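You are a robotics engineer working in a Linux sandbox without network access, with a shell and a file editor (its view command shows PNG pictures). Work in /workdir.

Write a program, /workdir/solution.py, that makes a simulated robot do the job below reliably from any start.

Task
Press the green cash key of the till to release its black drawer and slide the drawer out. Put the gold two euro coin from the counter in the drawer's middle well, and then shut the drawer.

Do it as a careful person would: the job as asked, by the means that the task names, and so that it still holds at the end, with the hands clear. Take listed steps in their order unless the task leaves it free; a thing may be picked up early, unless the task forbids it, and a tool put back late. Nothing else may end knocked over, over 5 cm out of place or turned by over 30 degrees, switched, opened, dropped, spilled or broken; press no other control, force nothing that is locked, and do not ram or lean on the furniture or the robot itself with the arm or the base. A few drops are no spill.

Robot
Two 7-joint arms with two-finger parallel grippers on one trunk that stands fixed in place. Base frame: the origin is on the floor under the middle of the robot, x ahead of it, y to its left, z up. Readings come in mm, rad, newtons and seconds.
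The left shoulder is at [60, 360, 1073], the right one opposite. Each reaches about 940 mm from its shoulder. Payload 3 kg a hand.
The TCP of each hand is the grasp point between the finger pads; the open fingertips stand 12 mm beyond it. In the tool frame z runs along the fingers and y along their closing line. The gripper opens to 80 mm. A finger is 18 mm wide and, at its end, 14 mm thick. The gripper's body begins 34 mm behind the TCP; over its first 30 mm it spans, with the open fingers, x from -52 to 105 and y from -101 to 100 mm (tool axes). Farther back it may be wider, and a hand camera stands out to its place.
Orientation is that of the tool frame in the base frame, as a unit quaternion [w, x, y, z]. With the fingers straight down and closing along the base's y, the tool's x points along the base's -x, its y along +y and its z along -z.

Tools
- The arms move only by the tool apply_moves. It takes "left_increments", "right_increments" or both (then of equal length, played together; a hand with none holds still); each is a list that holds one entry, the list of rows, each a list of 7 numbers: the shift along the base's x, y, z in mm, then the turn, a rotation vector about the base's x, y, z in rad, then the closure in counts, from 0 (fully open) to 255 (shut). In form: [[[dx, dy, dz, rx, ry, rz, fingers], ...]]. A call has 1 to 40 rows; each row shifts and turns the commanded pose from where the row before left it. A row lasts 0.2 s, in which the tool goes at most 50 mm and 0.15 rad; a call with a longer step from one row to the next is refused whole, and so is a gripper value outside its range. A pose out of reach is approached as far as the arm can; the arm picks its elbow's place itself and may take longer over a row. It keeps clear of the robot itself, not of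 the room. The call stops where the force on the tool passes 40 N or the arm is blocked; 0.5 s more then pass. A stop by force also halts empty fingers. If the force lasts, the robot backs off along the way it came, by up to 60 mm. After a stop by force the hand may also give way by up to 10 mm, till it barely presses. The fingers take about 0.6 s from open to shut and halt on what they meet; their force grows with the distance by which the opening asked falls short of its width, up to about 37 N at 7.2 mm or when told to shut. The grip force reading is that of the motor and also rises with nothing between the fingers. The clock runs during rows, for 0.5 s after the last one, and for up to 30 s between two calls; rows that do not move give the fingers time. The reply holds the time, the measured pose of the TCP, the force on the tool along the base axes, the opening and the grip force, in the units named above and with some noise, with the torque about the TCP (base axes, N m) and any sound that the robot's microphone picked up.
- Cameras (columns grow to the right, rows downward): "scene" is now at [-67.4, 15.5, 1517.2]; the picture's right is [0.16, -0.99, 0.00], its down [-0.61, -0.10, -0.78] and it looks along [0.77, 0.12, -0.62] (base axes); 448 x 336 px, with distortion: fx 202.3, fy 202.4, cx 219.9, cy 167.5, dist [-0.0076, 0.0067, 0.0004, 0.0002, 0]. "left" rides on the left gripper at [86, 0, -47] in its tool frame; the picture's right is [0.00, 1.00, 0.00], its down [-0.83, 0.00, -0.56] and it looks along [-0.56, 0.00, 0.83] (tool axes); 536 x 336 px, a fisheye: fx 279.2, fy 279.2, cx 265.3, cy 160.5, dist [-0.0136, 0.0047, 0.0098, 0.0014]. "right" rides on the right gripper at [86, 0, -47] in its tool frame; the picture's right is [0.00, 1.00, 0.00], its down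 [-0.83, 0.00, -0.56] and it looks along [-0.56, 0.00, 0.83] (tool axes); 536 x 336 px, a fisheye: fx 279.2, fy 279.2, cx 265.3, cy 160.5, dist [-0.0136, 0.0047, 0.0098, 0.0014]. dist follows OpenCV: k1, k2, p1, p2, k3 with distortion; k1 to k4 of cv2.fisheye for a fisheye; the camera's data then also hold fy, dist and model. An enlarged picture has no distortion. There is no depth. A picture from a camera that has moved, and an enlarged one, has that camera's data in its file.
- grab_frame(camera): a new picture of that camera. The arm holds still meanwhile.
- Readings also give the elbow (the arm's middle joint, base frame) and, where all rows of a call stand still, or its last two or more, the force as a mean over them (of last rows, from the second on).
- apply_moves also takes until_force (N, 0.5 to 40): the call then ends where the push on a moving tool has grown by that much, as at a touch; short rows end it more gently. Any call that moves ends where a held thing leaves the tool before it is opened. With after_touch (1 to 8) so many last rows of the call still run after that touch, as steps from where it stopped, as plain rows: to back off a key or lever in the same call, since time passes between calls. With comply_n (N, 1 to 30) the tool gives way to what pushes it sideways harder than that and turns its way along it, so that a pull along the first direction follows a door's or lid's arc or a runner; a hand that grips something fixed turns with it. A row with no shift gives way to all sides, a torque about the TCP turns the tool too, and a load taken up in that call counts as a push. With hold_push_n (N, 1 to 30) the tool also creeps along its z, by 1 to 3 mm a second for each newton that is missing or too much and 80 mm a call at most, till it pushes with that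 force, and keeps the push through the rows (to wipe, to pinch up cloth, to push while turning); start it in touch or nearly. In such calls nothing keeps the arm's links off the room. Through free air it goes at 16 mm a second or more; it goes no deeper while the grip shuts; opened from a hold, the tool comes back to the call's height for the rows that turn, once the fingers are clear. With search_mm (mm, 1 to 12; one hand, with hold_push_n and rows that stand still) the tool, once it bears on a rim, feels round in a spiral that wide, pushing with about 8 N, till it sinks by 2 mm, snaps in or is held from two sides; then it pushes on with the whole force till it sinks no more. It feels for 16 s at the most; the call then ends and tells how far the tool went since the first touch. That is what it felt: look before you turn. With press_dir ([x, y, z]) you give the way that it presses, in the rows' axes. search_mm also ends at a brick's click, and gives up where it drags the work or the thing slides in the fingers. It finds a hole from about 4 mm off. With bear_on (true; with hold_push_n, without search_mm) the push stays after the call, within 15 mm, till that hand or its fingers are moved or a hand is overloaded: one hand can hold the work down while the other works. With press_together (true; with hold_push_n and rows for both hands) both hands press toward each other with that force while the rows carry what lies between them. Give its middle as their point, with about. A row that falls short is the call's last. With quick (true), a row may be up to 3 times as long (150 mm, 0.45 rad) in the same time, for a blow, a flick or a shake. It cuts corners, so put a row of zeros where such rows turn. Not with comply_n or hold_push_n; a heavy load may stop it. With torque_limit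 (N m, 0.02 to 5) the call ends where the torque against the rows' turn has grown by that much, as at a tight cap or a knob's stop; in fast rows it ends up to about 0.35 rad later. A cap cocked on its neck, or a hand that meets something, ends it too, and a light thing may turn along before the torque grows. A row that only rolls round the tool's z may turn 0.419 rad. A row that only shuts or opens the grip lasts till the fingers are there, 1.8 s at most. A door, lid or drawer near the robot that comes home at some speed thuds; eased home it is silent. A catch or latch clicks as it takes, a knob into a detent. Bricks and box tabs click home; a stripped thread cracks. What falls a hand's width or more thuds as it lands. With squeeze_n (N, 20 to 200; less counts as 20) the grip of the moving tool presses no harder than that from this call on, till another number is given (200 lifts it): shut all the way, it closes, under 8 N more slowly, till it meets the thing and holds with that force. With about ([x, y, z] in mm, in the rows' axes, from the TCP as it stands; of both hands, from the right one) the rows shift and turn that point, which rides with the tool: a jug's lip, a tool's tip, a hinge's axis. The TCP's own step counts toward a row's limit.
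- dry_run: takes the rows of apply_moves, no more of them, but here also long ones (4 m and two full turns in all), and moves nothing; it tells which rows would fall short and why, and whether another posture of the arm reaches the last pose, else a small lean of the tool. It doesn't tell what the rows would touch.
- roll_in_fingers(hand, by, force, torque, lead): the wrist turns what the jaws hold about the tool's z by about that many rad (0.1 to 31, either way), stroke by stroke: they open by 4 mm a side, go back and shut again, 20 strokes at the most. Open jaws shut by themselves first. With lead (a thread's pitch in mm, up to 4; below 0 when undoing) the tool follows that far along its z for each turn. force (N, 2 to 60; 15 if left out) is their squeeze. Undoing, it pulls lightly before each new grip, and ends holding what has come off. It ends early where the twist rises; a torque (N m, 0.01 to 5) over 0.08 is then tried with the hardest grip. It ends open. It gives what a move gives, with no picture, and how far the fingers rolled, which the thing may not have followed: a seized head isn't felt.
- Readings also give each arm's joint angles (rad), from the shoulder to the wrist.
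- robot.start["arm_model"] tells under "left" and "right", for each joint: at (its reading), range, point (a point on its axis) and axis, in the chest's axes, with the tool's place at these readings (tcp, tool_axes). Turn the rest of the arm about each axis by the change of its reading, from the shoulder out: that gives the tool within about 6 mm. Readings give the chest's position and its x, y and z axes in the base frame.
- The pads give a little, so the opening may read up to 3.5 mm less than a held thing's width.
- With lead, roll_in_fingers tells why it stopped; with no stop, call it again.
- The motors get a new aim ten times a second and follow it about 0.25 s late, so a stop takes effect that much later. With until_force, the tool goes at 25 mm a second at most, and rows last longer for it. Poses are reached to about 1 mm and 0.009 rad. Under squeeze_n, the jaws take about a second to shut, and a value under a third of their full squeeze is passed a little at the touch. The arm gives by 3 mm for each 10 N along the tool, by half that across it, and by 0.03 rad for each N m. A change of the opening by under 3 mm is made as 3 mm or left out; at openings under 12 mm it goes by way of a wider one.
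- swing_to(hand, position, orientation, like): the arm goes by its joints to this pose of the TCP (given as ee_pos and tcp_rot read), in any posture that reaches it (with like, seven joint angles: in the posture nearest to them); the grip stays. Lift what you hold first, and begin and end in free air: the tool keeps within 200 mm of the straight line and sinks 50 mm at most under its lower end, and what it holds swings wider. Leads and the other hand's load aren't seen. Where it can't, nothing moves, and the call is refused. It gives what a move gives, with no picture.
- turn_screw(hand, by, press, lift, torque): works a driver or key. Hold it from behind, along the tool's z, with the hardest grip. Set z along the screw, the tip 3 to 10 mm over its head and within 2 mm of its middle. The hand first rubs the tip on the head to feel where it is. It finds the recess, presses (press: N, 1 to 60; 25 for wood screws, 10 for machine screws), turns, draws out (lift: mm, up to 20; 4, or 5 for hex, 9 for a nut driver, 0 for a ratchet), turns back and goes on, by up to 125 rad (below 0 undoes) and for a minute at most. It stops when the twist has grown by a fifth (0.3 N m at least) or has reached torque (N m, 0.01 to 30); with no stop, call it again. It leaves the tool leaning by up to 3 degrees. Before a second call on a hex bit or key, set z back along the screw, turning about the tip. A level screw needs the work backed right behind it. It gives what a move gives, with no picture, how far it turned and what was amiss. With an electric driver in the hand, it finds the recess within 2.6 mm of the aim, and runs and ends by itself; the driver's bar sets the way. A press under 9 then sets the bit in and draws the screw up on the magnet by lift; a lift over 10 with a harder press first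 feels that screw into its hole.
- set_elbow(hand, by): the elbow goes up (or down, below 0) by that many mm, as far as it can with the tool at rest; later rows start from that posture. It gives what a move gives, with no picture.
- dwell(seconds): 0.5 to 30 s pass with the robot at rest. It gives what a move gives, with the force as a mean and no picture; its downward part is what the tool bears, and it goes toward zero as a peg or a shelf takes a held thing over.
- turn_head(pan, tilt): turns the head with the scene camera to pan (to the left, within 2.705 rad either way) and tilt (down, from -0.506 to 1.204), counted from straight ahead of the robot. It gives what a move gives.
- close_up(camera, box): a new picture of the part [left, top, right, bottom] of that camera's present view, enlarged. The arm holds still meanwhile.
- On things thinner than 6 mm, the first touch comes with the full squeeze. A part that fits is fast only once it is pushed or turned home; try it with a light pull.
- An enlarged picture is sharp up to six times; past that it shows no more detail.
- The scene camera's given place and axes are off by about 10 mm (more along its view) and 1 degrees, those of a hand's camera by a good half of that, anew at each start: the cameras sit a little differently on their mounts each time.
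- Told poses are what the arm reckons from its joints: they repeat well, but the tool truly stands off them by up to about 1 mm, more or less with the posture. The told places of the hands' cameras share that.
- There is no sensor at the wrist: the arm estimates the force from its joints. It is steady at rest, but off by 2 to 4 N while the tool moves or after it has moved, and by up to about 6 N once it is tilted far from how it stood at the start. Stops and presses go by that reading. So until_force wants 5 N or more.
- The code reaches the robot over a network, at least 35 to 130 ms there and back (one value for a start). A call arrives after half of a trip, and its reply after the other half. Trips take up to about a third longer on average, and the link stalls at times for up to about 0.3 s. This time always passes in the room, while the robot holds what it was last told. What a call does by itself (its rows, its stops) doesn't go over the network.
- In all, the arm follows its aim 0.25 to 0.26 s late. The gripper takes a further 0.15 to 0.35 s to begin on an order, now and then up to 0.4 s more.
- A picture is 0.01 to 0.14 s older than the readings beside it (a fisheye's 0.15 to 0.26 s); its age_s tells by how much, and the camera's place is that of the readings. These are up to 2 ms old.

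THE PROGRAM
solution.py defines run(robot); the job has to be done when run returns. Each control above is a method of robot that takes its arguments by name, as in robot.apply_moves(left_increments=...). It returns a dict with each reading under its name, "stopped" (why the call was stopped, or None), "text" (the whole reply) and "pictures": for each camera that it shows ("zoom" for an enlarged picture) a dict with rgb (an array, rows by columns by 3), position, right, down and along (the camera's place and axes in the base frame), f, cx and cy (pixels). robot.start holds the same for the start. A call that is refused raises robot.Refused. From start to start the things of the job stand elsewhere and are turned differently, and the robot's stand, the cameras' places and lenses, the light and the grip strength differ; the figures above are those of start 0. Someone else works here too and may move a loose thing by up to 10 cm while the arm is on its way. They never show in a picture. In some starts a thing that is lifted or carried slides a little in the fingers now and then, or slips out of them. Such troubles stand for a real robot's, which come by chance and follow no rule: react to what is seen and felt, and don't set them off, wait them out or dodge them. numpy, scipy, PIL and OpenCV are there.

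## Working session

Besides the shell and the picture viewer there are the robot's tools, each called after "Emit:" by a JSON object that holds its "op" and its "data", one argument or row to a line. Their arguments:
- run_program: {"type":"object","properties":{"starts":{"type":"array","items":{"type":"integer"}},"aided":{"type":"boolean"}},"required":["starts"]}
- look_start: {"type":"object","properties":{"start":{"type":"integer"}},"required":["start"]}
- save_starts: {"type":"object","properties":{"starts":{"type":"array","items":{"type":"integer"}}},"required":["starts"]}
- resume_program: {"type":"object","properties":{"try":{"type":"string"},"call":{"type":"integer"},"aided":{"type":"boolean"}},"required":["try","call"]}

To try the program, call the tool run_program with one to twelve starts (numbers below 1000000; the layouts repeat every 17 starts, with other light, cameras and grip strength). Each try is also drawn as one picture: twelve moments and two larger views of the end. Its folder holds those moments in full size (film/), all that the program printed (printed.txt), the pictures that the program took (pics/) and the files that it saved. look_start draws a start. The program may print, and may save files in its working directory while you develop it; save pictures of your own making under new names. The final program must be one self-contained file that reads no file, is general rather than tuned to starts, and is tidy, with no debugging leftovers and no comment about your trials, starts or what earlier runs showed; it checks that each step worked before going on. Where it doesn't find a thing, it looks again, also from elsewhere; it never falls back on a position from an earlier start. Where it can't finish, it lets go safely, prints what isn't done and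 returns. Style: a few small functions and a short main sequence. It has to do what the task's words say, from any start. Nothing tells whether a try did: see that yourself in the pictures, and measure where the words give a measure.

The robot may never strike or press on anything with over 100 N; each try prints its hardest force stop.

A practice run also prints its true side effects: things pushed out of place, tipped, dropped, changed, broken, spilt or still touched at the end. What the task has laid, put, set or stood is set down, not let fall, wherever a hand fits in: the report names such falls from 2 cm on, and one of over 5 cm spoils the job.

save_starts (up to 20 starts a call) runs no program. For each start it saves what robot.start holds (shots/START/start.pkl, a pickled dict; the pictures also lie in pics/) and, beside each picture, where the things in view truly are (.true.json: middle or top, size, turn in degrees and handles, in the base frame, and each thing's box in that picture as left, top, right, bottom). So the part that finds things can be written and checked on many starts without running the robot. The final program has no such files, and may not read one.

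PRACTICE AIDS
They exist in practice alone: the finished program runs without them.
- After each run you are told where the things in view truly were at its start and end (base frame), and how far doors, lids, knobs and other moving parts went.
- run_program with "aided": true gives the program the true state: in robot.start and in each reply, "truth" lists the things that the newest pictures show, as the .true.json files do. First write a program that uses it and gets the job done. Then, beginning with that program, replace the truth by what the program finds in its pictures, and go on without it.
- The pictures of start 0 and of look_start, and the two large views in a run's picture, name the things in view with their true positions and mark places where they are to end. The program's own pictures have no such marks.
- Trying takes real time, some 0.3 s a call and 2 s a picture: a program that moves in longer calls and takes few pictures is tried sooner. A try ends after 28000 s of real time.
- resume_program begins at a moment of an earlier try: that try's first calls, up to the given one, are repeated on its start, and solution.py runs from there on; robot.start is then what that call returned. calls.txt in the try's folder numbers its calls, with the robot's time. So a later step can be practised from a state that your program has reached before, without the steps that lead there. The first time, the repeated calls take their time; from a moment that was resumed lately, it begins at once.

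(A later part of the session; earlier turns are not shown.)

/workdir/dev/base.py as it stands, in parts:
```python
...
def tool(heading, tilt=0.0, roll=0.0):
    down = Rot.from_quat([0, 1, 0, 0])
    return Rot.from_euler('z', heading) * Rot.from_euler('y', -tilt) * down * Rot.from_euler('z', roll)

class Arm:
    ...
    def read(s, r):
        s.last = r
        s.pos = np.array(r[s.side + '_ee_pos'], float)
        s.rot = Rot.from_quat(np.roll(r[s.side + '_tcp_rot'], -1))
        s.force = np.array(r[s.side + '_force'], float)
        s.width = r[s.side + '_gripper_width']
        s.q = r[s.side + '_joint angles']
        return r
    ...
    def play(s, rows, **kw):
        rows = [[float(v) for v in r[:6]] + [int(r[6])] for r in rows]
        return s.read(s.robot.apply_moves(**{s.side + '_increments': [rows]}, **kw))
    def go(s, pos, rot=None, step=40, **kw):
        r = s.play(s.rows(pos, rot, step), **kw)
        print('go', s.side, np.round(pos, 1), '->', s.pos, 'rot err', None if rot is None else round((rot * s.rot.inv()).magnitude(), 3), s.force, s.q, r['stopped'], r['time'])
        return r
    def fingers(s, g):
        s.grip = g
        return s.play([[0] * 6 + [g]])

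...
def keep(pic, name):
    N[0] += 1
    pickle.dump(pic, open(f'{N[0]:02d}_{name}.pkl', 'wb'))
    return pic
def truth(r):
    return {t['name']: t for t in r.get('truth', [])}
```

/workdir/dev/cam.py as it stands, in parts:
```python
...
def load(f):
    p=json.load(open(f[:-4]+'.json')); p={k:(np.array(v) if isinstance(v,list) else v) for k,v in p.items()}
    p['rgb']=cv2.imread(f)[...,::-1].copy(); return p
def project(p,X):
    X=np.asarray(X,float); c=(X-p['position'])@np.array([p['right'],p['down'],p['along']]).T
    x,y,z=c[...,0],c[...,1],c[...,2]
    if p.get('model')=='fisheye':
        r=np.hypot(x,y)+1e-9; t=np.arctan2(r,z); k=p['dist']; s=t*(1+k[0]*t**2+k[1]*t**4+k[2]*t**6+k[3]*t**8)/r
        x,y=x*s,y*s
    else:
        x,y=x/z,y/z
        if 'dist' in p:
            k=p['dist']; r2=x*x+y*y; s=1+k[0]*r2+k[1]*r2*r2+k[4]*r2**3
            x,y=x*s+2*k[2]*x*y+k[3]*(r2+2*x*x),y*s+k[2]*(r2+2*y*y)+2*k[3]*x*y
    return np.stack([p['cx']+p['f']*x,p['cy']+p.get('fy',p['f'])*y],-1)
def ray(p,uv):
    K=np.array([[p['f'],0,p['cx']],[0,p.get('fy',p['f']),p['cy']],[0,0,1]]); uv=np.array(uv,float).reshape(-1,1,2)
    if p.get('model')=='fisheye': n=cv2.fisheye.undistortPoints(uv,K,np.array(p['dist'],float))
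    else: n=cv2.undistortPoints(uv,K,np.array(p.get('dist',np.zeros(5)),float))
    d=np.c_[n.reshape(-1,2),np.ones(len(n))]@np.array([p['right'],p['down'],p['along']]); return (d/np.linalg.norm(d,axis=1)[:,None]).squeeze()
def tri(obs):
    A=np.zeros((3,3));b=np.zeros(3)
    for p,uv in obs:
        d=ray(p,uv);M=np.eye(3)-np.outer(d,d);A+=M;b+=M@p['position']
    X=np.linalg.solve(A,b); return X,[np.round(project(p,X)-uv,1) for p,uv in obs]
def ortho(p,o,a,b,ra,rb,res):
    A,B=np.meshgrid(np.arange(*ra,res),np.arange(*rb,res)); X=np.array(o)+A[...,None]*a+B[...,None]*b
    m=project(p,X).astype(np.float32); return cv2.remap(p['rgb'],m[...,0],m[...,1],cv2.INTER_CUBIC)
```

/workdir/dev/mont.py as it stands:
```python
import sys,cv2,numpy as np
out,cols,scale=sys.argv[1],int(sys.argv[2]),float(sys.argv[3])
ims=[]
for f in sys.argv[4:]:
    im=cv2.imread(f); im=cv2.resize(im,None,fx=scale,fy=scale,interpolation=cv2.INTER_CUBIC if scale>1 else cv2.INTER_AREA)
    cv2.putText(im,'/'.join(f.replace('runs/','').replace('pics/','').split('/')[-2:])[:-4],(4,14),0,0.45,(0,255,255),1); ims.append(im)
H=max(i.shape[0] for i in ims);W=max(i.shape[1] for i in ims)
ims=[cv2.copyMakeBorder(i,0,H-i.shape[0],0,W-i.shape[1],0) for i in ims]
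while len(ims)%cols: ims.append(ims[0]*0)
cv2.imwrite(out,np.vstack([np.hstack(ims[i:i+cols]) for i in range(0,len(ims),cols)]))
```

View /workdir/pics/a.png

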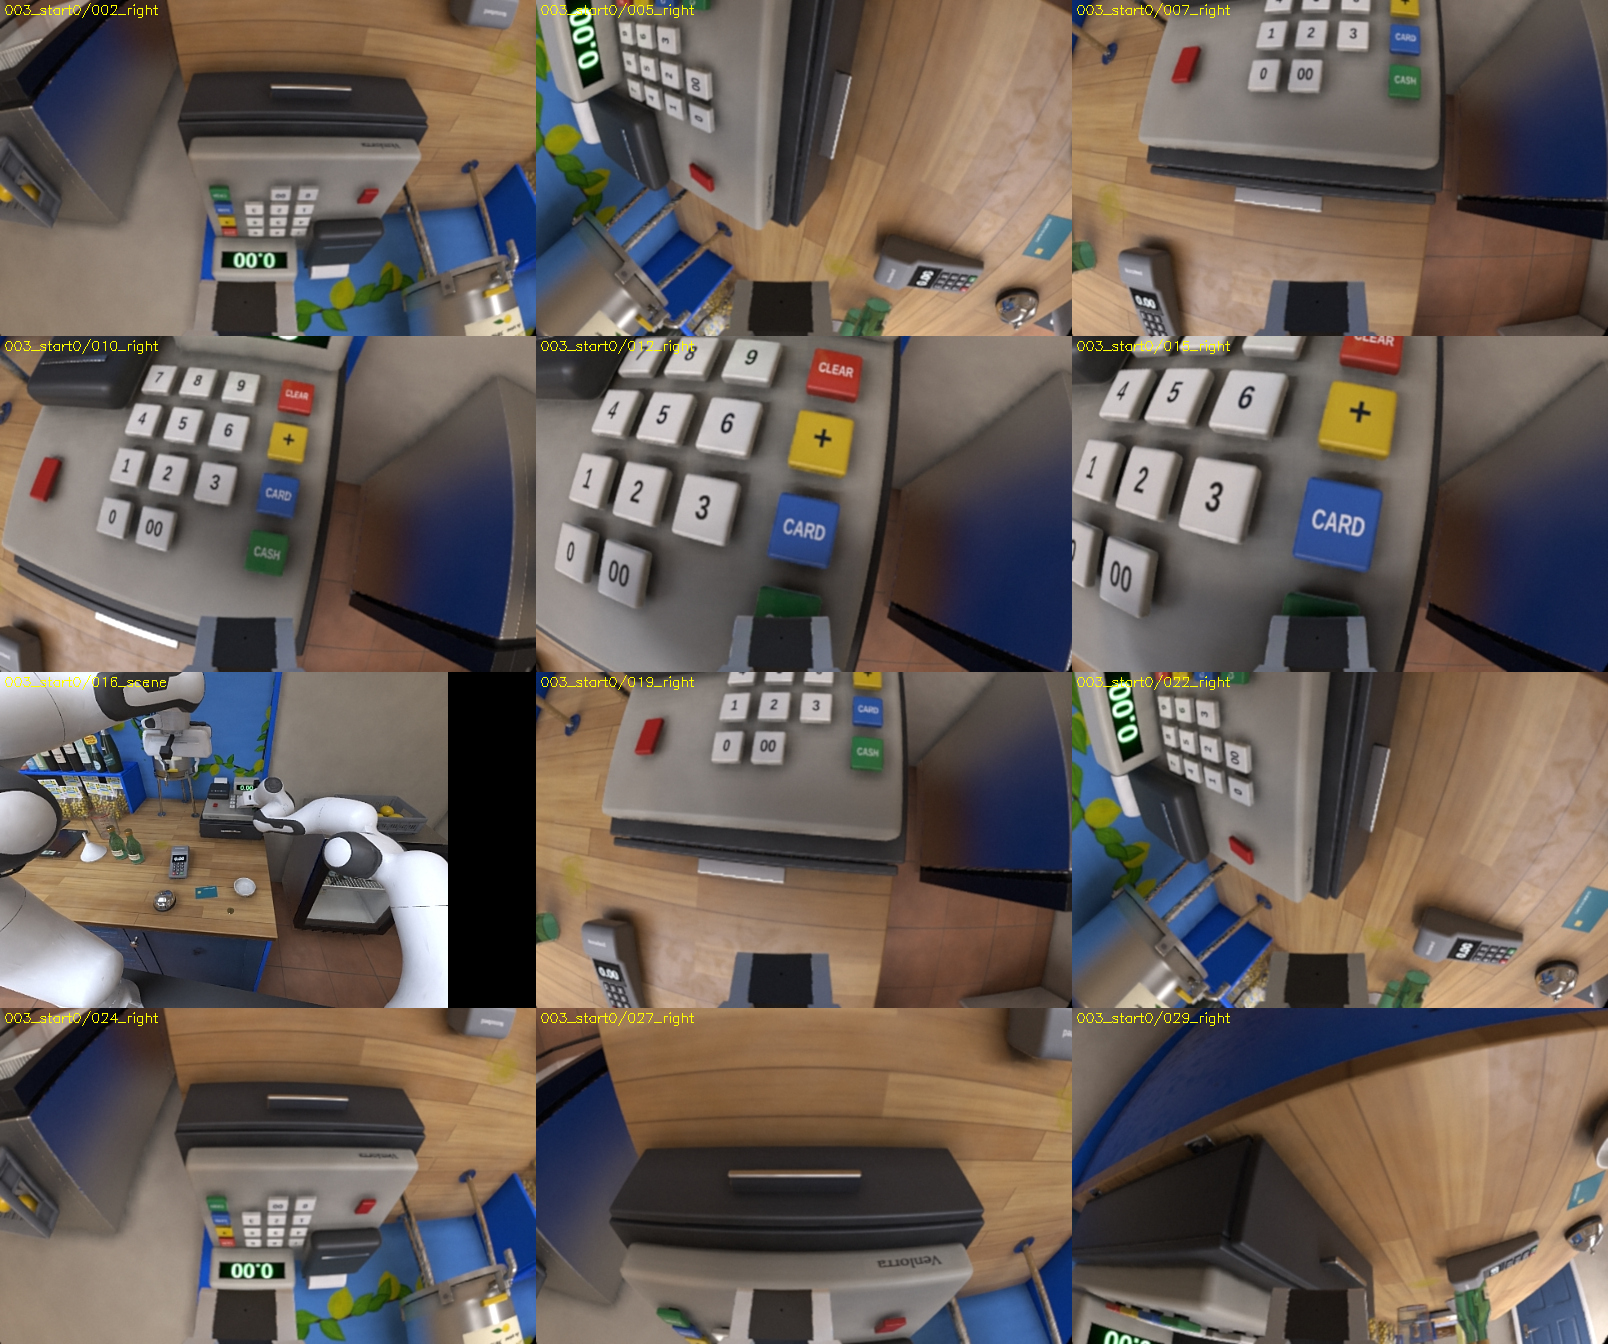

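```bash
cd /workdir; cat >> dev/base.py <<'E'
E
python3 - <<'E'
s=open('/workdir/dev/cam.py').read()
s=s[s.index('def project'):]
open('/workdir/dev/base.py','a').write(s+'''
def zoom_at(robot, side, X, half):
    p = robot.grab_frame(camera=side)['pictures'][side]; keep(p, 'w')
    u, v = project(p, X)
    h, w = p['rgb'].shape[:2]
    u, v = np.clip(u, half, w - half), np.clip(v, half, h - half)
    return keep(robot.close_up(camera=side, box=[int(u - half), int(v - half), int(u + half), int(v + half)])['pictures']['zoom'], 'z')
''')
E
cat > dev/e3.py <<'E'
def run(robot):
    R = Arm(robot, 'right')
    T = truth(robot.start)
    key = np.array(T['cash key']['handles'][0]); H = np.array(T['cash drawer']['handles'][0])
    ax = -np.array(T['cash drawer']['axis']); yaw = np.arctan2(ax[1], ax[0]); M = Rot.from_euler('z', yaw)
    W = lambda u, v, z: H * [1, 1, 0] + M.apply([u, v, z])
    R.go(W(-150, -200, 1150), tool(yaw + 1.0, 0.8))
    R.go(W(-30, -230, 1050), tool(yaw + 1.5, 0.9))
    R.go(W(-5, -205, 961), tool(yaw + 1.5, 0.9)); zoom_at(robot, 'right', H, 45)
    R.go(W(-120, -150, 961), tool(yaw + 0.9, 0.9)); zoom_at(robot, 'right', H, 60)
    R.go(W(-70, 0, 961), tool(yaw + 0.0, 0.9)); zoom_at(robot, 'right', H, 120)
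    R.go(W(-70, 0, 948), tool(yaw + 0.0, 1.2)); zoom_at(robot, 'right', H, 120)
E
cat dev/base.py dev/e3.py > solution.py
```

```text
(no output)
```

Emit:
{"op": "run_program", "data": {
  "starts": [0],
  "aided": true
}}

```text
start 0: the program ran to its end; ended at 13 s after 14 calls; force stops 0; side effects: none; picture: runs/004_start0/film.png
truly, at the start (base frame, mm): cash key middle [891.0, -8.0, 994.0], slid to -0.0 (shut 0.0, open 4.0); cash drawer middle [905.0, 109.0, 884.0], slid to 0.0 (shut 0.0, open 220.0); two euro coin middle [366.0, 51.0, 851.0], turned -86.0 degrees; screw cap middle [568.0, 516.0, 1010.0], turned -86.0 degrees; drum tap middle [910.0, 425.0, 1160.0], turned to 0.0 degrees (shut 0.0, open 90.0); card reader five key middle [523.0, 297.0, 881.0], slid to -0.0 (shut 0.0, open 2.0); card reader enter key middle [494.0, 274.0, 875.0], slid to -0.0 (shut 0.0, open 2.0); card reader middle [563.0, 305.0, 876.0], turned -78.0 degrees; card reader cancel key middle [488.0, 306.0, 875.0], slid to -0.0 (shut 0.0, open 2.0)
truly, at the end (base frame, mm): cash key middle [891.0, -8.0, 994.0], slid to -0.0 (shut 0.0, open 4.0); cash drawer middle [905.0, 109.0, 884.0], slid to 0.0 (shut 0.0, open 220.0); two euro coin middle [366.0, 51.0, 851.0], turned -86.0 degrees; zero key middle [883.0, 108.0, 994.0], slid to -0.0 (shut 0.0, open 4.0); double zero key middle [885.0, 72.0, 994.0], slid to -0.0 (shut 0.0, open 4.0); till power switch middle [892.0, 199.0, 992.0], turned to -8.0 degrees (shut 8.0, open -8.0); one key middle [923.0, 111.0, 994.0], slid to -0.0 (shut 0.0, open 4.0); two key middle [925.0, 75.0, 994.0], slid to -0.0 (shut 0.0, open 4.0); three key middle [928.0, 39.0, 994.0], slid to -0.0 (shut 0.0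, open 4.0); card key middle [931.0, -5.0, 994.0], slid to -0.0 (shut 0.0, open 4.0); card reader middle [563.0, 305.0, 876.0], turned -78.0 degrees; four key middle [963.0, 113.0, 994.0], slid to -0.0 (shut 0.0, open 4.0); five key middle [965.0, 78.0, 994.0], slid to -0.0 (shut 0.0, open 4.0); dip dish middle [464.0, 8.0, 865.0], turned -86.0 degrees; six key middle [968.0, 42.0, 994.0], slid to -0.0 (shut 0.0, open 4.0); card reader five key middle [523.0, 297.0, 881.0], slid to -0.0 (shut 0.0, open 2.0)
truly, parts that move: cash key slides from 0 (shut) to 4 (open) mm: -0 at the start, -0 to -0 on the way, -0 at the end; cash drawer slides from 0 (shut) to 220 (open) mm: 0 at the start, 0 to 0 on the way, 0 at the end; drum tap turns from 0 (shut) to 90 (open) degrees: 0 at the start, 0 to 0 on the way, 0 at the end; card reader five key slides from 0 (shut) to 2 (open) mm: -0 at the start, -0 to -0 on the way, -0 at the end; card reader enter key slides from 0 (shut) to 2 (open) mm: -0 at the start, -0 to -0 on the way, -0 at the end; card reader cancel key slides from 0 (shut) to 2 (open) mm: -0 at the start, -0 to -0 on the way, -0 at the end; double zero key slides from 0 (shut) to 4 (open) mm: -0 at the start, -0 to -0 on the way, -0 at the end; card key slides from 0 (shut) to 4 (open) mm: -0 at the start, -0 to -0 on the way, -0 at the end
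go right [ 639.3 -110.  1150. ] -> [ 639.6 -110.7 1150.3] rot err 0.004 [ 0.6 -0.5 -0.6] [0.543, -0.023, -0.204, 2.086, 0.918, 0.644, -1.374] None 2.8
go right [ 761.1 -131.5 1050. ] -> [ 761.2 -131.7 1048.9] rot err 0.005 [-0.2 -0.8 -1.1] [0.288, 0.583, -0.209, 1.449, 1.091, 1.25, -1.895] None 4.5
go right [ 784.3 -104.8  961. ] -> [ 784.2 -104.6  962.3] rot err 0.002 [ 1.3 -0.7 -0.1] [0.302, 0.784, -0.19, 1.33, 1.155, 1.189, -1.953] None 5.7
go right [665.8 -58.  961. ] -> [665.7 -59.4 958.9] rot err 0.005 [ 1.1 -0.9  0.4] [0.527, 0.374, -0.068, 1.997, 1.731, 0.408, -2.056] None 7.5
go right [705.2  95.1 961. ] -> [705.   96.7 962.5] rot err 0.007 [-0.7 -2.  -1.3] [1.587, 1.281, -1.201, 1.585, 1.183, 0.318, 0.105] None 11.4
go right [705.2  95.1 948. ] -> [705.5  94.9 947.8] rot err 0.006 [ 0.9 -0.3  0.5] [1.595, 1.461, -1.185, 1.576, 1.264, -0.017, 0.183] None 13.0
```

```bash
cd /workdir; P=runs/004_start0; python3 dev/mont.py pics/a.png 2 1.2 $(ls $P/pics/*zoom.png); cat $(ls $P/pics/*zoom.json)
```

```text
{"position": [783.4, -195.6, 922.8], "right": [-1.0, 0.0034, 0.0015], "down": [0.0017, 0.072, 0.9974], "along": [0.0033, 0.9974, -0.072], "f": 1621.6, "cx": 215.2, "cy": 192.2, "age_s": 0.206}{"position": [613.3, -132.7, 921.6], "right": [-0.8237, 0.5671, 0.0022], "down": [0.0437, 0.0598, 0.9973], "along": [0.5653, 0.8215, -0.074], "f": 1196.4, "cx": 273.7, "cy": 201.4, "age_s": 0.2}{"position": [613.6, 90.0, 924.2], "right": [-0.0778, 0.997, 0.0042], "down": [0.0751, 0.0016, 0.9972], "along": [0.9942, 0.0779, -0.075], "f": 537.0, "cx": 281.4, "cy": 251.1, "age_s": 0.198}{"position": [629.8, 89.8, 884.0], "right": [-0.0682, 0.9977, -0.0045], "down": [-0.228, -0.0113, 0.9736], "along": [0.9713, 0.0675, 0.2282], "f": 538.7, "cx": 268.5, "cy": 279.3, "age_s": 0.185}
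```

View /workdir/pics/a.png

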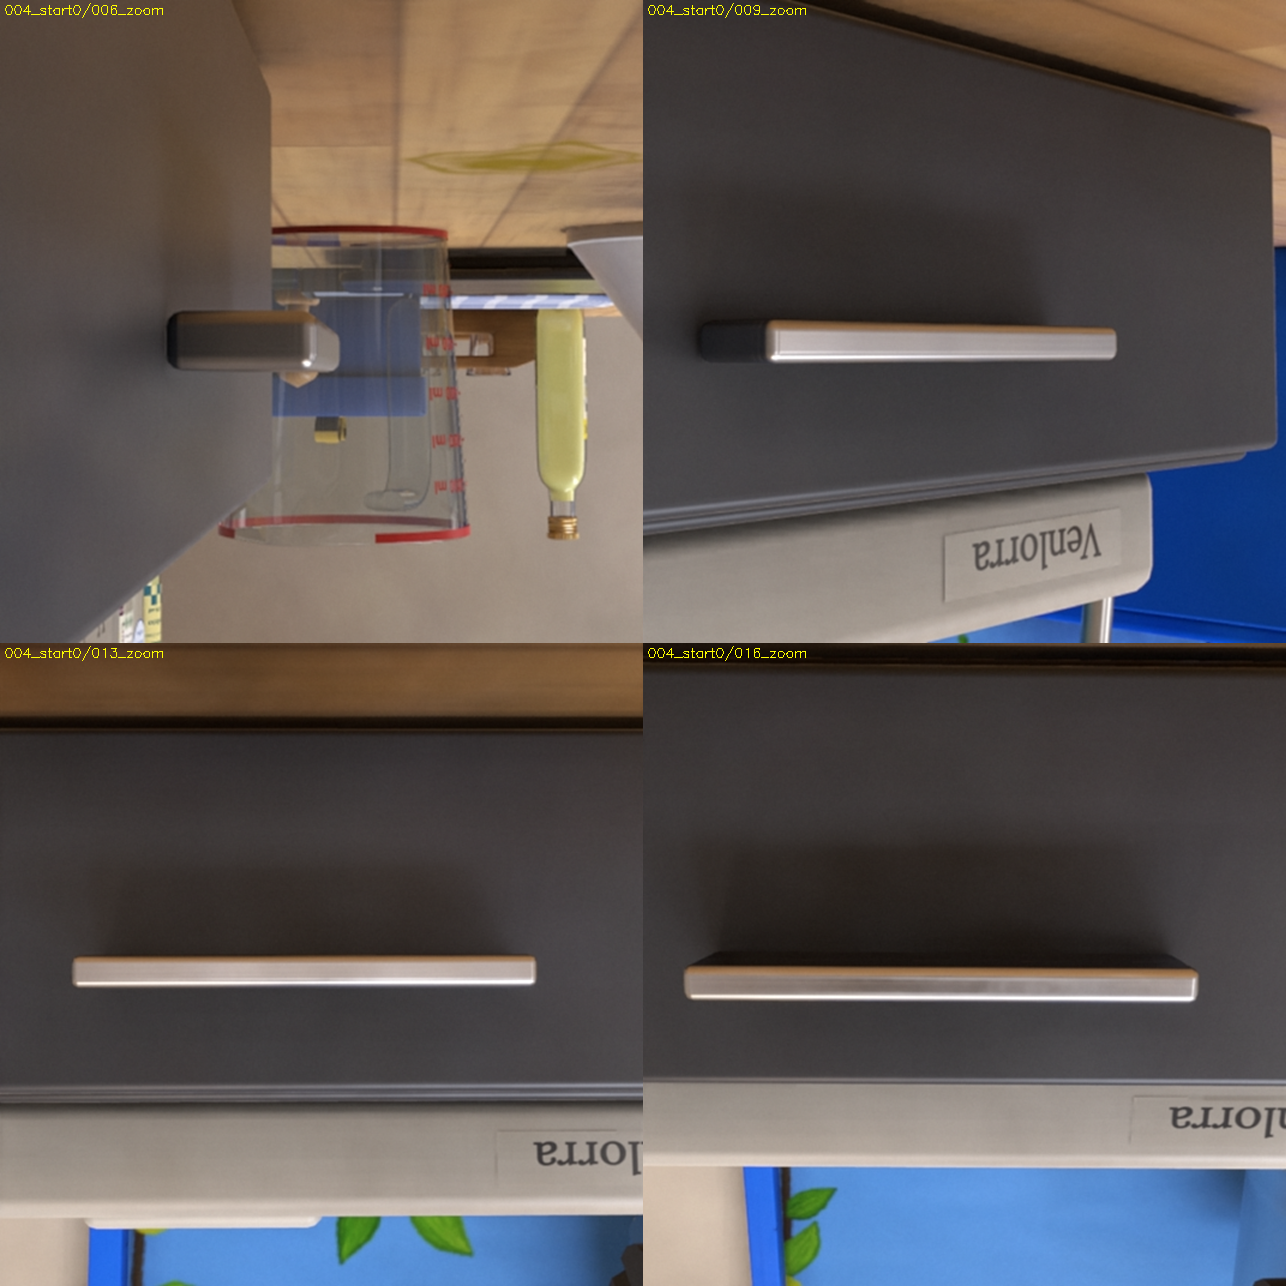

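```bash
cd /workdir; cat > /tmp/t.py <<'E'
import sys,glob; sys.path.insert(0,'dev')
from cam import *
from scipy.optimize import least_squares
from scipy.spatial.transform import Rotation as Rot
from scipy import ndimage
yaw=0.0705; M=Rot.from_euler('z',yaw); H=np.array([775,100,0.])
W=lambda u,v,z: H+M.apply([u,v,z]); inv=lambda X: M.inv().apply(X-H)
keys=np.array([W(108+40*i,-116,994) for i in range(4)]); print(keys)
HUES=[(145,35),(220,20),(47,12),(3,15)]
def blobs(p,k):
    h,s,v=cv2.split(cv2.cvtColor(p['rgb'].astype(np.float32)/255,cv2.COLOR_RGB2HSV))
    m=(abs((h-HUES[k][0]+180)%360-180)<HUES[k][1])&(s>.35)&(v>.12)
    m=ndimage.binary_fill_holes(m)
    n,l,st,c=cv2.connectedComponentsWithStats(m.astype(np.uint8))
    return [c[i] for i in range(1,n) if st[i,4]>40 and st[i,0]>0 and st[i,1]>0 and st[i,1]+st[i,3]<336]
obs=[]
for f in ['003_start0/pics/%03d_right.png'%i for i in(2,7,10,12,19,24)]+['002_start0/pics/004_right.png']:
    p=load('runs/'+f)
    for k in range(4):
        e=project(p,keys[k]); b=blobs(p,k)
        if b:
            c=min(b,key=lambda c:np.linalg.norm(c-e))
            if np.linalg.norm(c-e)<22 and not(k==0 and '012' in f): obs.append((p,k,c))
def fix(p,x):
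    A=np.array([p['right'],p['down'],p['along']]); B=Rot.from_rotvec(x[3:6]).as_matrix()@A
    return dict(p,position=p['position']+x[:3]@A,right=B[0],down=B[1],along=B[2])
r=least_squares(lambda x:np.concatenate([project(fix(p,x),keys[k])-c for p,k,c in obs]),np.zeros(6))
print(r.x,np.round(r.fun.reshape(-1,2),1).tolist())
z=[fix(load('runs/004_start0/pics/%03d_zoom.png'%i),r.x) for i in(6,9,13,16)]
s=1/1.2
def T(*o):
    X,e=tri([(z[i],(np.array(uv)-[643*(i%2),643*(i//2)])*s) for i,uv in o]); print(np.round(inv(X),1),e)
T((0,(318,341)),(1,(770,341)),(2,(73,971)),(3,(685,984)))
T((1,(1116,344)),(2,(537,971)),(3,(1198,987)),(0,(340,350)))
T((0,(166,340)),(1,(697,341)))
for uv in((300,729),(300,1086),(300,1100),(300,1215)):
    d=ray(z[2],(np.array(uv)-[0,643])*s); o=inv(z[2]['position']); d=M.inv().apply(d); print([np.round(o+d*(u-o[0])/d[0],1) for u in(10,22,45)])
p=fix(load('runs/003_start0/pics/007_right.png'),r.x); q=fix(load('runs/003_start0/pics/005_right.png'),r.x)
im=[ortho(p,W(0,0,zz),M.apply([0,-1,0]),M.apply([-1,0,0]),(-200,200),(-160,40),0.5) for zz in (940,985)]
for i in im:
    for u in range(-40,160,20): cv2.line(i,(0,(160-u)*2),(30,(160-u)*2),(255,0,0)); cv2.putText(i,str(u),(30,(160-u)*2),0,.4,(255,0,0))
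cv2.imwrite('pics/a.png',np.vstack(im)[...,::-1])
E
python3 /tmp/t.py
```

```text
[[ 8.90902945e+02 -8.10415056e+00  9.94000000e+02]
 [ 9.30803581e+02 -5.28648600e+00  9.94000000e+02]
 [ 9.70704217e+02 -2.46882143e+00  9.94000000e+02]
 [ 1.01060485e+03  3.48843129e-01  9.94000000e+02]]
[ 6.20530030e+00 -7.32175897e-01  1.77922415e+01 -7.02108678e-03
 -1.56510364e-03 -5.98656488e-03] [[-0.0, 0.8], [0.2, 1.4], [0.3, 0.7], [0.5, -0.3], [-0.4, -0.1], [-0.6, -0.1], [0.9, 0.9], [1.0, 0.6], [0.5, 0.3], [0.3, 0.2], [0.1, -0.2], [-0.5, -0.6], [-0.6, -0.8], [0.3, 0.1], [0.2, 0.1], [-0.5, 0.7], [-0.2, 1.4], [-0.3, 0.3], [-0.1, -0.3], [-0.7, -0.9], [-0.2, -0.6], [-0.1, -1.5], [-0.3, -2.4]]
[ -7.5 -47.2 916. ] [array([-1. ,  2.4]), array([ 0.5, -3.1]), array([-1. , -0.1]), array([0.9, 1.1])]
[ -7.4  51.2 916.3] [array([-1.1, -1.8]), array([-0.5, -2.6]), array([ 1.2, -0.6]), array([1.1, 6.4])]
[ 10.5 -46.6 915.9] [array([0. , 3.4]), array([ 0. , -2.5])]
[array([1.000e+01, 4.000e-01, 8.561e+02]), array([ 2.20e+01, -1.00e-01,  8.51e+02]), array([ 45. ,  -1.2, 841.1])]
[array([ 10. ,  -0. , 942.9]), array([ 2.200e+01, -7.000e-01,  9.445e+02]), array([ 45. ,  -1.8, 947.6])]
[array([ 1.000e+01, -1.000e-01,  9.461e+02]), array([ 2.20e+01, -7.00e-01,  9.48e+02]), array([ 45. ,  -1.8, 951.6])]
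[array([ 1.000e+01, -2.000e-01,  9.723e+02]), array([ 2.200e+01, -8.000e-01,  9.763e+02]), array([ 45. ,  -2. , 983.7])]
```

View /workdir/pics/a.png

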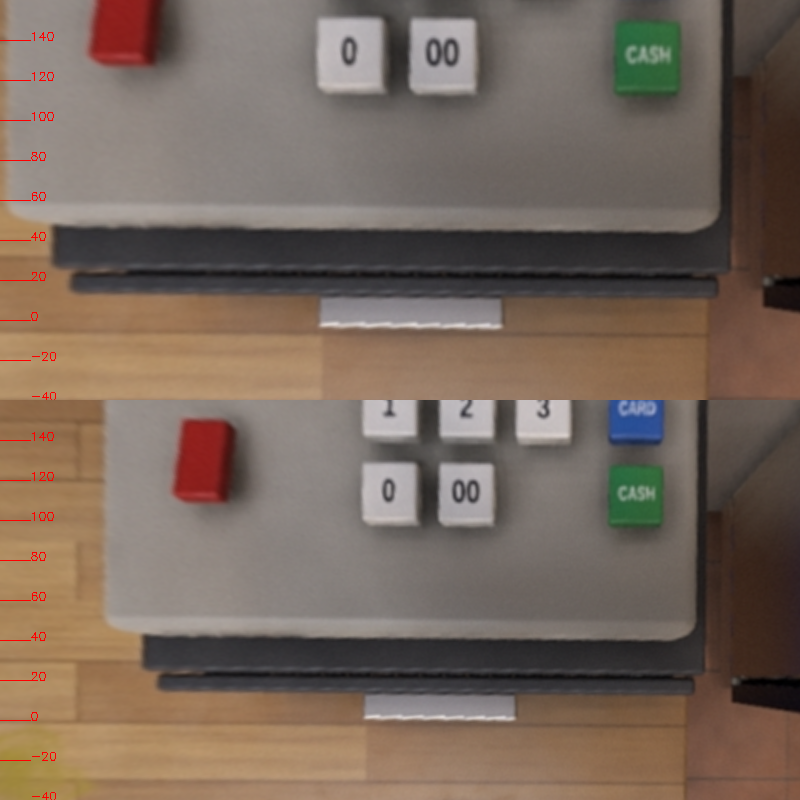

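```bash
cd /workdir; cat > dev/e4.py <<'E'
def run(robot):
    R = Arm(robot, 'right')
    T = truth(robot.start)
    key = np.array(T['cash key']['handles'][0]); H = np.array(T['cash drawer']['handles'][0])
    ax = -np.array(T['cash drawer']['axis']); yaw = np.arctan2(ax[1], ax[0]); M = Rot.from_euler('z', yaw)
    W = lambda u, v, z: H * [1, 1, 0] + M.apply([u, v, z])
    R.grip = 255
    R.go(W(-60, -60, 1180), tool(yaw + .2, 0.5, -1.5))
    rot = tool(yaw + .2, 0.8, np.pi)
    tip = rot.apply([-9, 0, 12])
    R.go(key - tip + [-30, 0, 90], rot)
    R.go(key - tip + [0, 0, 15], rot)
    r = R.go(key - tip + [0, 0, -7], rot, step=2, until_force=12); print(r.get('heard'), list(r))
    R.go(key - tip + [0, 0, 40], rot)
    R.go(W(-40, -20, 1080), tool(yaw, 0.9, -np.pi / 2))
    R.grip = 180
    for phi in (38, 30, 22):
        rot = tool(yaw, np.radians(90 - phi), -np.pi / 2)
        R.go(W(-50, 0, 975), rot)
        R.go(W(-50, 0, 885), rot, step=4, until_force=6)
        print('PHI', phi, R.pos[2] - 850, R.last['right_moment'], R.last['right_elbow'], 'box', 101 * np.cos(np.radians(phi)) - 34 * np.sin(np.radians(phi)))
        R.go(R.pos + [0, 0, 30])
    robot.close_up(camera='scene', box=[190, 110, 310, 200])
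    robot.grab_frame(camera='left')
    robot.close_up(camera='left', box=[100, 0, 300, 200])
E
cat dev/base.py dev/e4.py > solution.py
```

```text
(no output)
```

Emit:
{"op": "run_program", "data": {
  "starts": [0],
  "aided": true
}}

```text
start 0: the program ran to its end; ended at 35 s after 18 calls; force stops 0; side effects: none; picture: runs/005_start0/film.png
truly, at the start (base frame, mm): cash key middle [891.0, -8.0, 994.0], slid to -0.0 (shut 0.0, open 4.0); cash drawer middle [905.0, 109.0, 884.0], slid to 0.0 (shut 0.0, open 220.0); two euro coin middle [366.0, 51.0, 851.0], turned -86.0 degrees; screw cap middle [568.0, 516.0, 1010.0], turned -86.0 degrees; drum tap middle [910.0, 425.0, 1160.0], turned to 0.0 degrees (shut 0.0, open 90.0); card reader five key middle [523.0, 297.0, 881.0], slid to -0.0 (shut 0.0, open 2.0); card reader enter key middle [494.0, 274.0, 875.0], slid to -0.0 (shut 0.0, open 2.0); card reader middle [563.0, 305.0, 876.0], turned -78.0 degrees; card reader cancel key middle [488.0, 306.0, 875.0], slid to -0.0 (shut 0.0, open 2.0)
truly, at the end (base frame, mm): cash key middle [891.0, -8.0, 994.0], slid to -0.0 (shut 0.0, open 4.0); cash drawer middle [905.0, 109.0, 884.0], slid to 0.0 (shut 0.0, open 220.0); two euro coin middle [366.0, 51.0, 851.0], turned -86.0 degrees; zero key middle [883.0, 108.0, 994.0], slid to -0.0 (shut 0.0, open 4.0); double zero key middle [885.0, 72.0, 994.0], slid to -0.0 (shut 0.0, open 4.0); till power switch middle [892.0, 199.0, 992.0], turned to -8.0 degrees (shut 8.0, open -8.0); one key middle [923.0, 111.0, 994.0], slid to -0.0 (shut 0.0, open 4.0); two key middle [925.0, 75.0, 994.0], slid to -0.0 (shut 0.0, open 4.0); three key middle [928.0, 39.0, 994.0], slid to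 -0.0 (shut 0.0, open 4.0); card key middle [931.0, -5.0, 994.0], slid to -0.0 (shut 0.0, open 4.0); four key middle [963.0, 113.0, 994.0], slid to -0.0 (shut 0.0, open 4.0); five key middle [965.0, 78.0, 994.0], slid to -0.0 (shut 0.0, open 4.0); six key middle [968.0, 42.0, 994.0], slid to -0.0 (shut 0.0, open 4.0); plus key middle [971.0, -2.0, 994.0], slid to -0.0 (shut 0.0, open 4.0); card reader middle [563.0, 305.0, 876.0], turned -78.0 degrees; seven key middle [1003.0, 116.0, 994.0], slid to -0.0 (shut 0.0, open 4.0)
truly, parts that move: cash key slides from 0 (shut) to 4 (open) mm: -0 at the start, -0 to 4 on the way, -0 at the end; cash drawer slides from 0 (shut) to 220 (open) mm: 0 at the start, 0 to 0 on the way, 0 at the end; drum tap turns from 0 (shut) to 90 (open) degrees: 0 at the start, 0 to 0 on the way, 0 at the end; card reader five key slides from 0 (shut) to 2 (open) mm: -0 at the start, -0 to -0 on the way, -0 at the end; card reader enter key slides from 0 (shut) to 2 (open) mm: -0 at the start, -0 to -0 on the way, -0 at the end; card reader cancel key slides from 0 (shut) to 2 (open) mm: -0 at the start, -0 to -0 on the way, -0 at the end; double zero key slides from 0 (shut) to 4 (open) mm: -0 at the start, -0 to -0 on the way, -0 at the end; zero key slides from 0 (shut) to 4 (open) mm: -0 at the start, -0 to -0 on the way, -0 at the end
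ht_joint angles', 'right_elbow', "right joints allow a turn about the tool's z of", 'chest position', 'chest axes', 'head pan, tilt', 'heard', 'truth', 'pictures']
go right [ 888.7   -8.6 1052.8] -> [ 888.2   -8.7 1049.4] rot err 0.006 [ 1.4  0.9 -0.2] [0.201, 0.974, 0.358, 0.969, -0.682, 0.492, -2.635] None 12.7
go right [ 736.5   77.3 1080. ] -> [ 737.9   76.8 1079.8] rot err 0.003 [-0.4  0.6 -0.6] [0.857, 0.564, -0.342, 1.546, -0.796, 0.368, -0.347] None 16.2
go right [725.1  96.5 975. ] -> [724.7  96.8 975.9] rot err 0.002 [ 1.9  2.  -0.3] [0.979, 0.74, -0.487, 1.55, -0.89, 0.243, -0.106] None 17.4
go right [725.1  96.5 885. ] -> [724.3  97.  902.8] rot err 0.006 [-0.4 -0.9 -1.3] [1.014, 0.892, -0.559, 1.506, -0.937, 0.162, 0.044] stopped in row 20 (right hand): the force on the tool changed by as much as was asked; the commanded pose now lies on the row's line, as far along as the tool got 22.1
PHI 38 52.799999999999955 [-0.2, -0.12, 0.17] [250.0, -137.0, 1216.9] box 58.65659595320653
go right [724.3  97.  932.8] -> [724.   96.7 933. ] rot err None [-0.4  0.6  0.6] [0.998, 0.824, -0.527, 1.531, -0.923, 0.195, -0.016] None 23.0
go right [725.1  96.5 975. ] -> [726.   96.2 974.3] rot err 0.003 [ 0.9 -0.5 -1.4] [1.164, 0.84, -0.759, 1.545, -1.073, 0.134, 0.225] None 24.0
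go right [725.1  96.5 885. ] -> [724.9  96.4 915.2] rot err 0.007 [-1.9  0.2  2.6] [1.19, 0.983, -0.824, 1.504, -1.107, 0.073, 0.377] stopped in row 17 (right hand): the force on the tool changed by as much as was asked; the commanded pose now lies on the row's line, as far along as the tool got 28.1
PHI 30 65.20000000000005 [-0.05, 0.36, -0.07] [225.0, -110.0, 1202.0] box 70.46856578222831
go right [724.9  96.4 945.2] -> [725.8  96.6 945.7] rot err None [-0.1 -0.1  0.8] [1.185, 0.916, -0.806, 1.525, -1.1, 0.098, 0.318] None 29.1
go right [725.1  96.5 975. ] -> [724.9  95.9 974.4] rot err 0.007 [ 1.8  0.1 -1.4] [1.344, 1.012, -1.054, 1.529, -1.222, 0.033, 0.593] None 30.0
go right [725.1  96.5 885. ] -> [725.1  95.8 927.5] rot err 0.004 [ 0.6  0.6 -1.1] [1.363, 1.159, -1.117, 1.487, -1.243, -0.01, 0.756] stopped in row 14 (right hand): the force on the tool changed by as much as was asked; the commanded pose now lies on the row's line, as far along as the tool got 33.5
PHI 22 77.5 [-0.04, 0.06, -0.05] [195.0, -78.0, 1166.1] box 80.90894513510452
go right [725.1  95.8 957.5] -> [725.1  96.2 957.3] rot err None [ 0.1  0.8 -2. ] [1.358, 1.073, -1.087, 1.513, -1.234, 0.014, 0.665] None 34.3
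```

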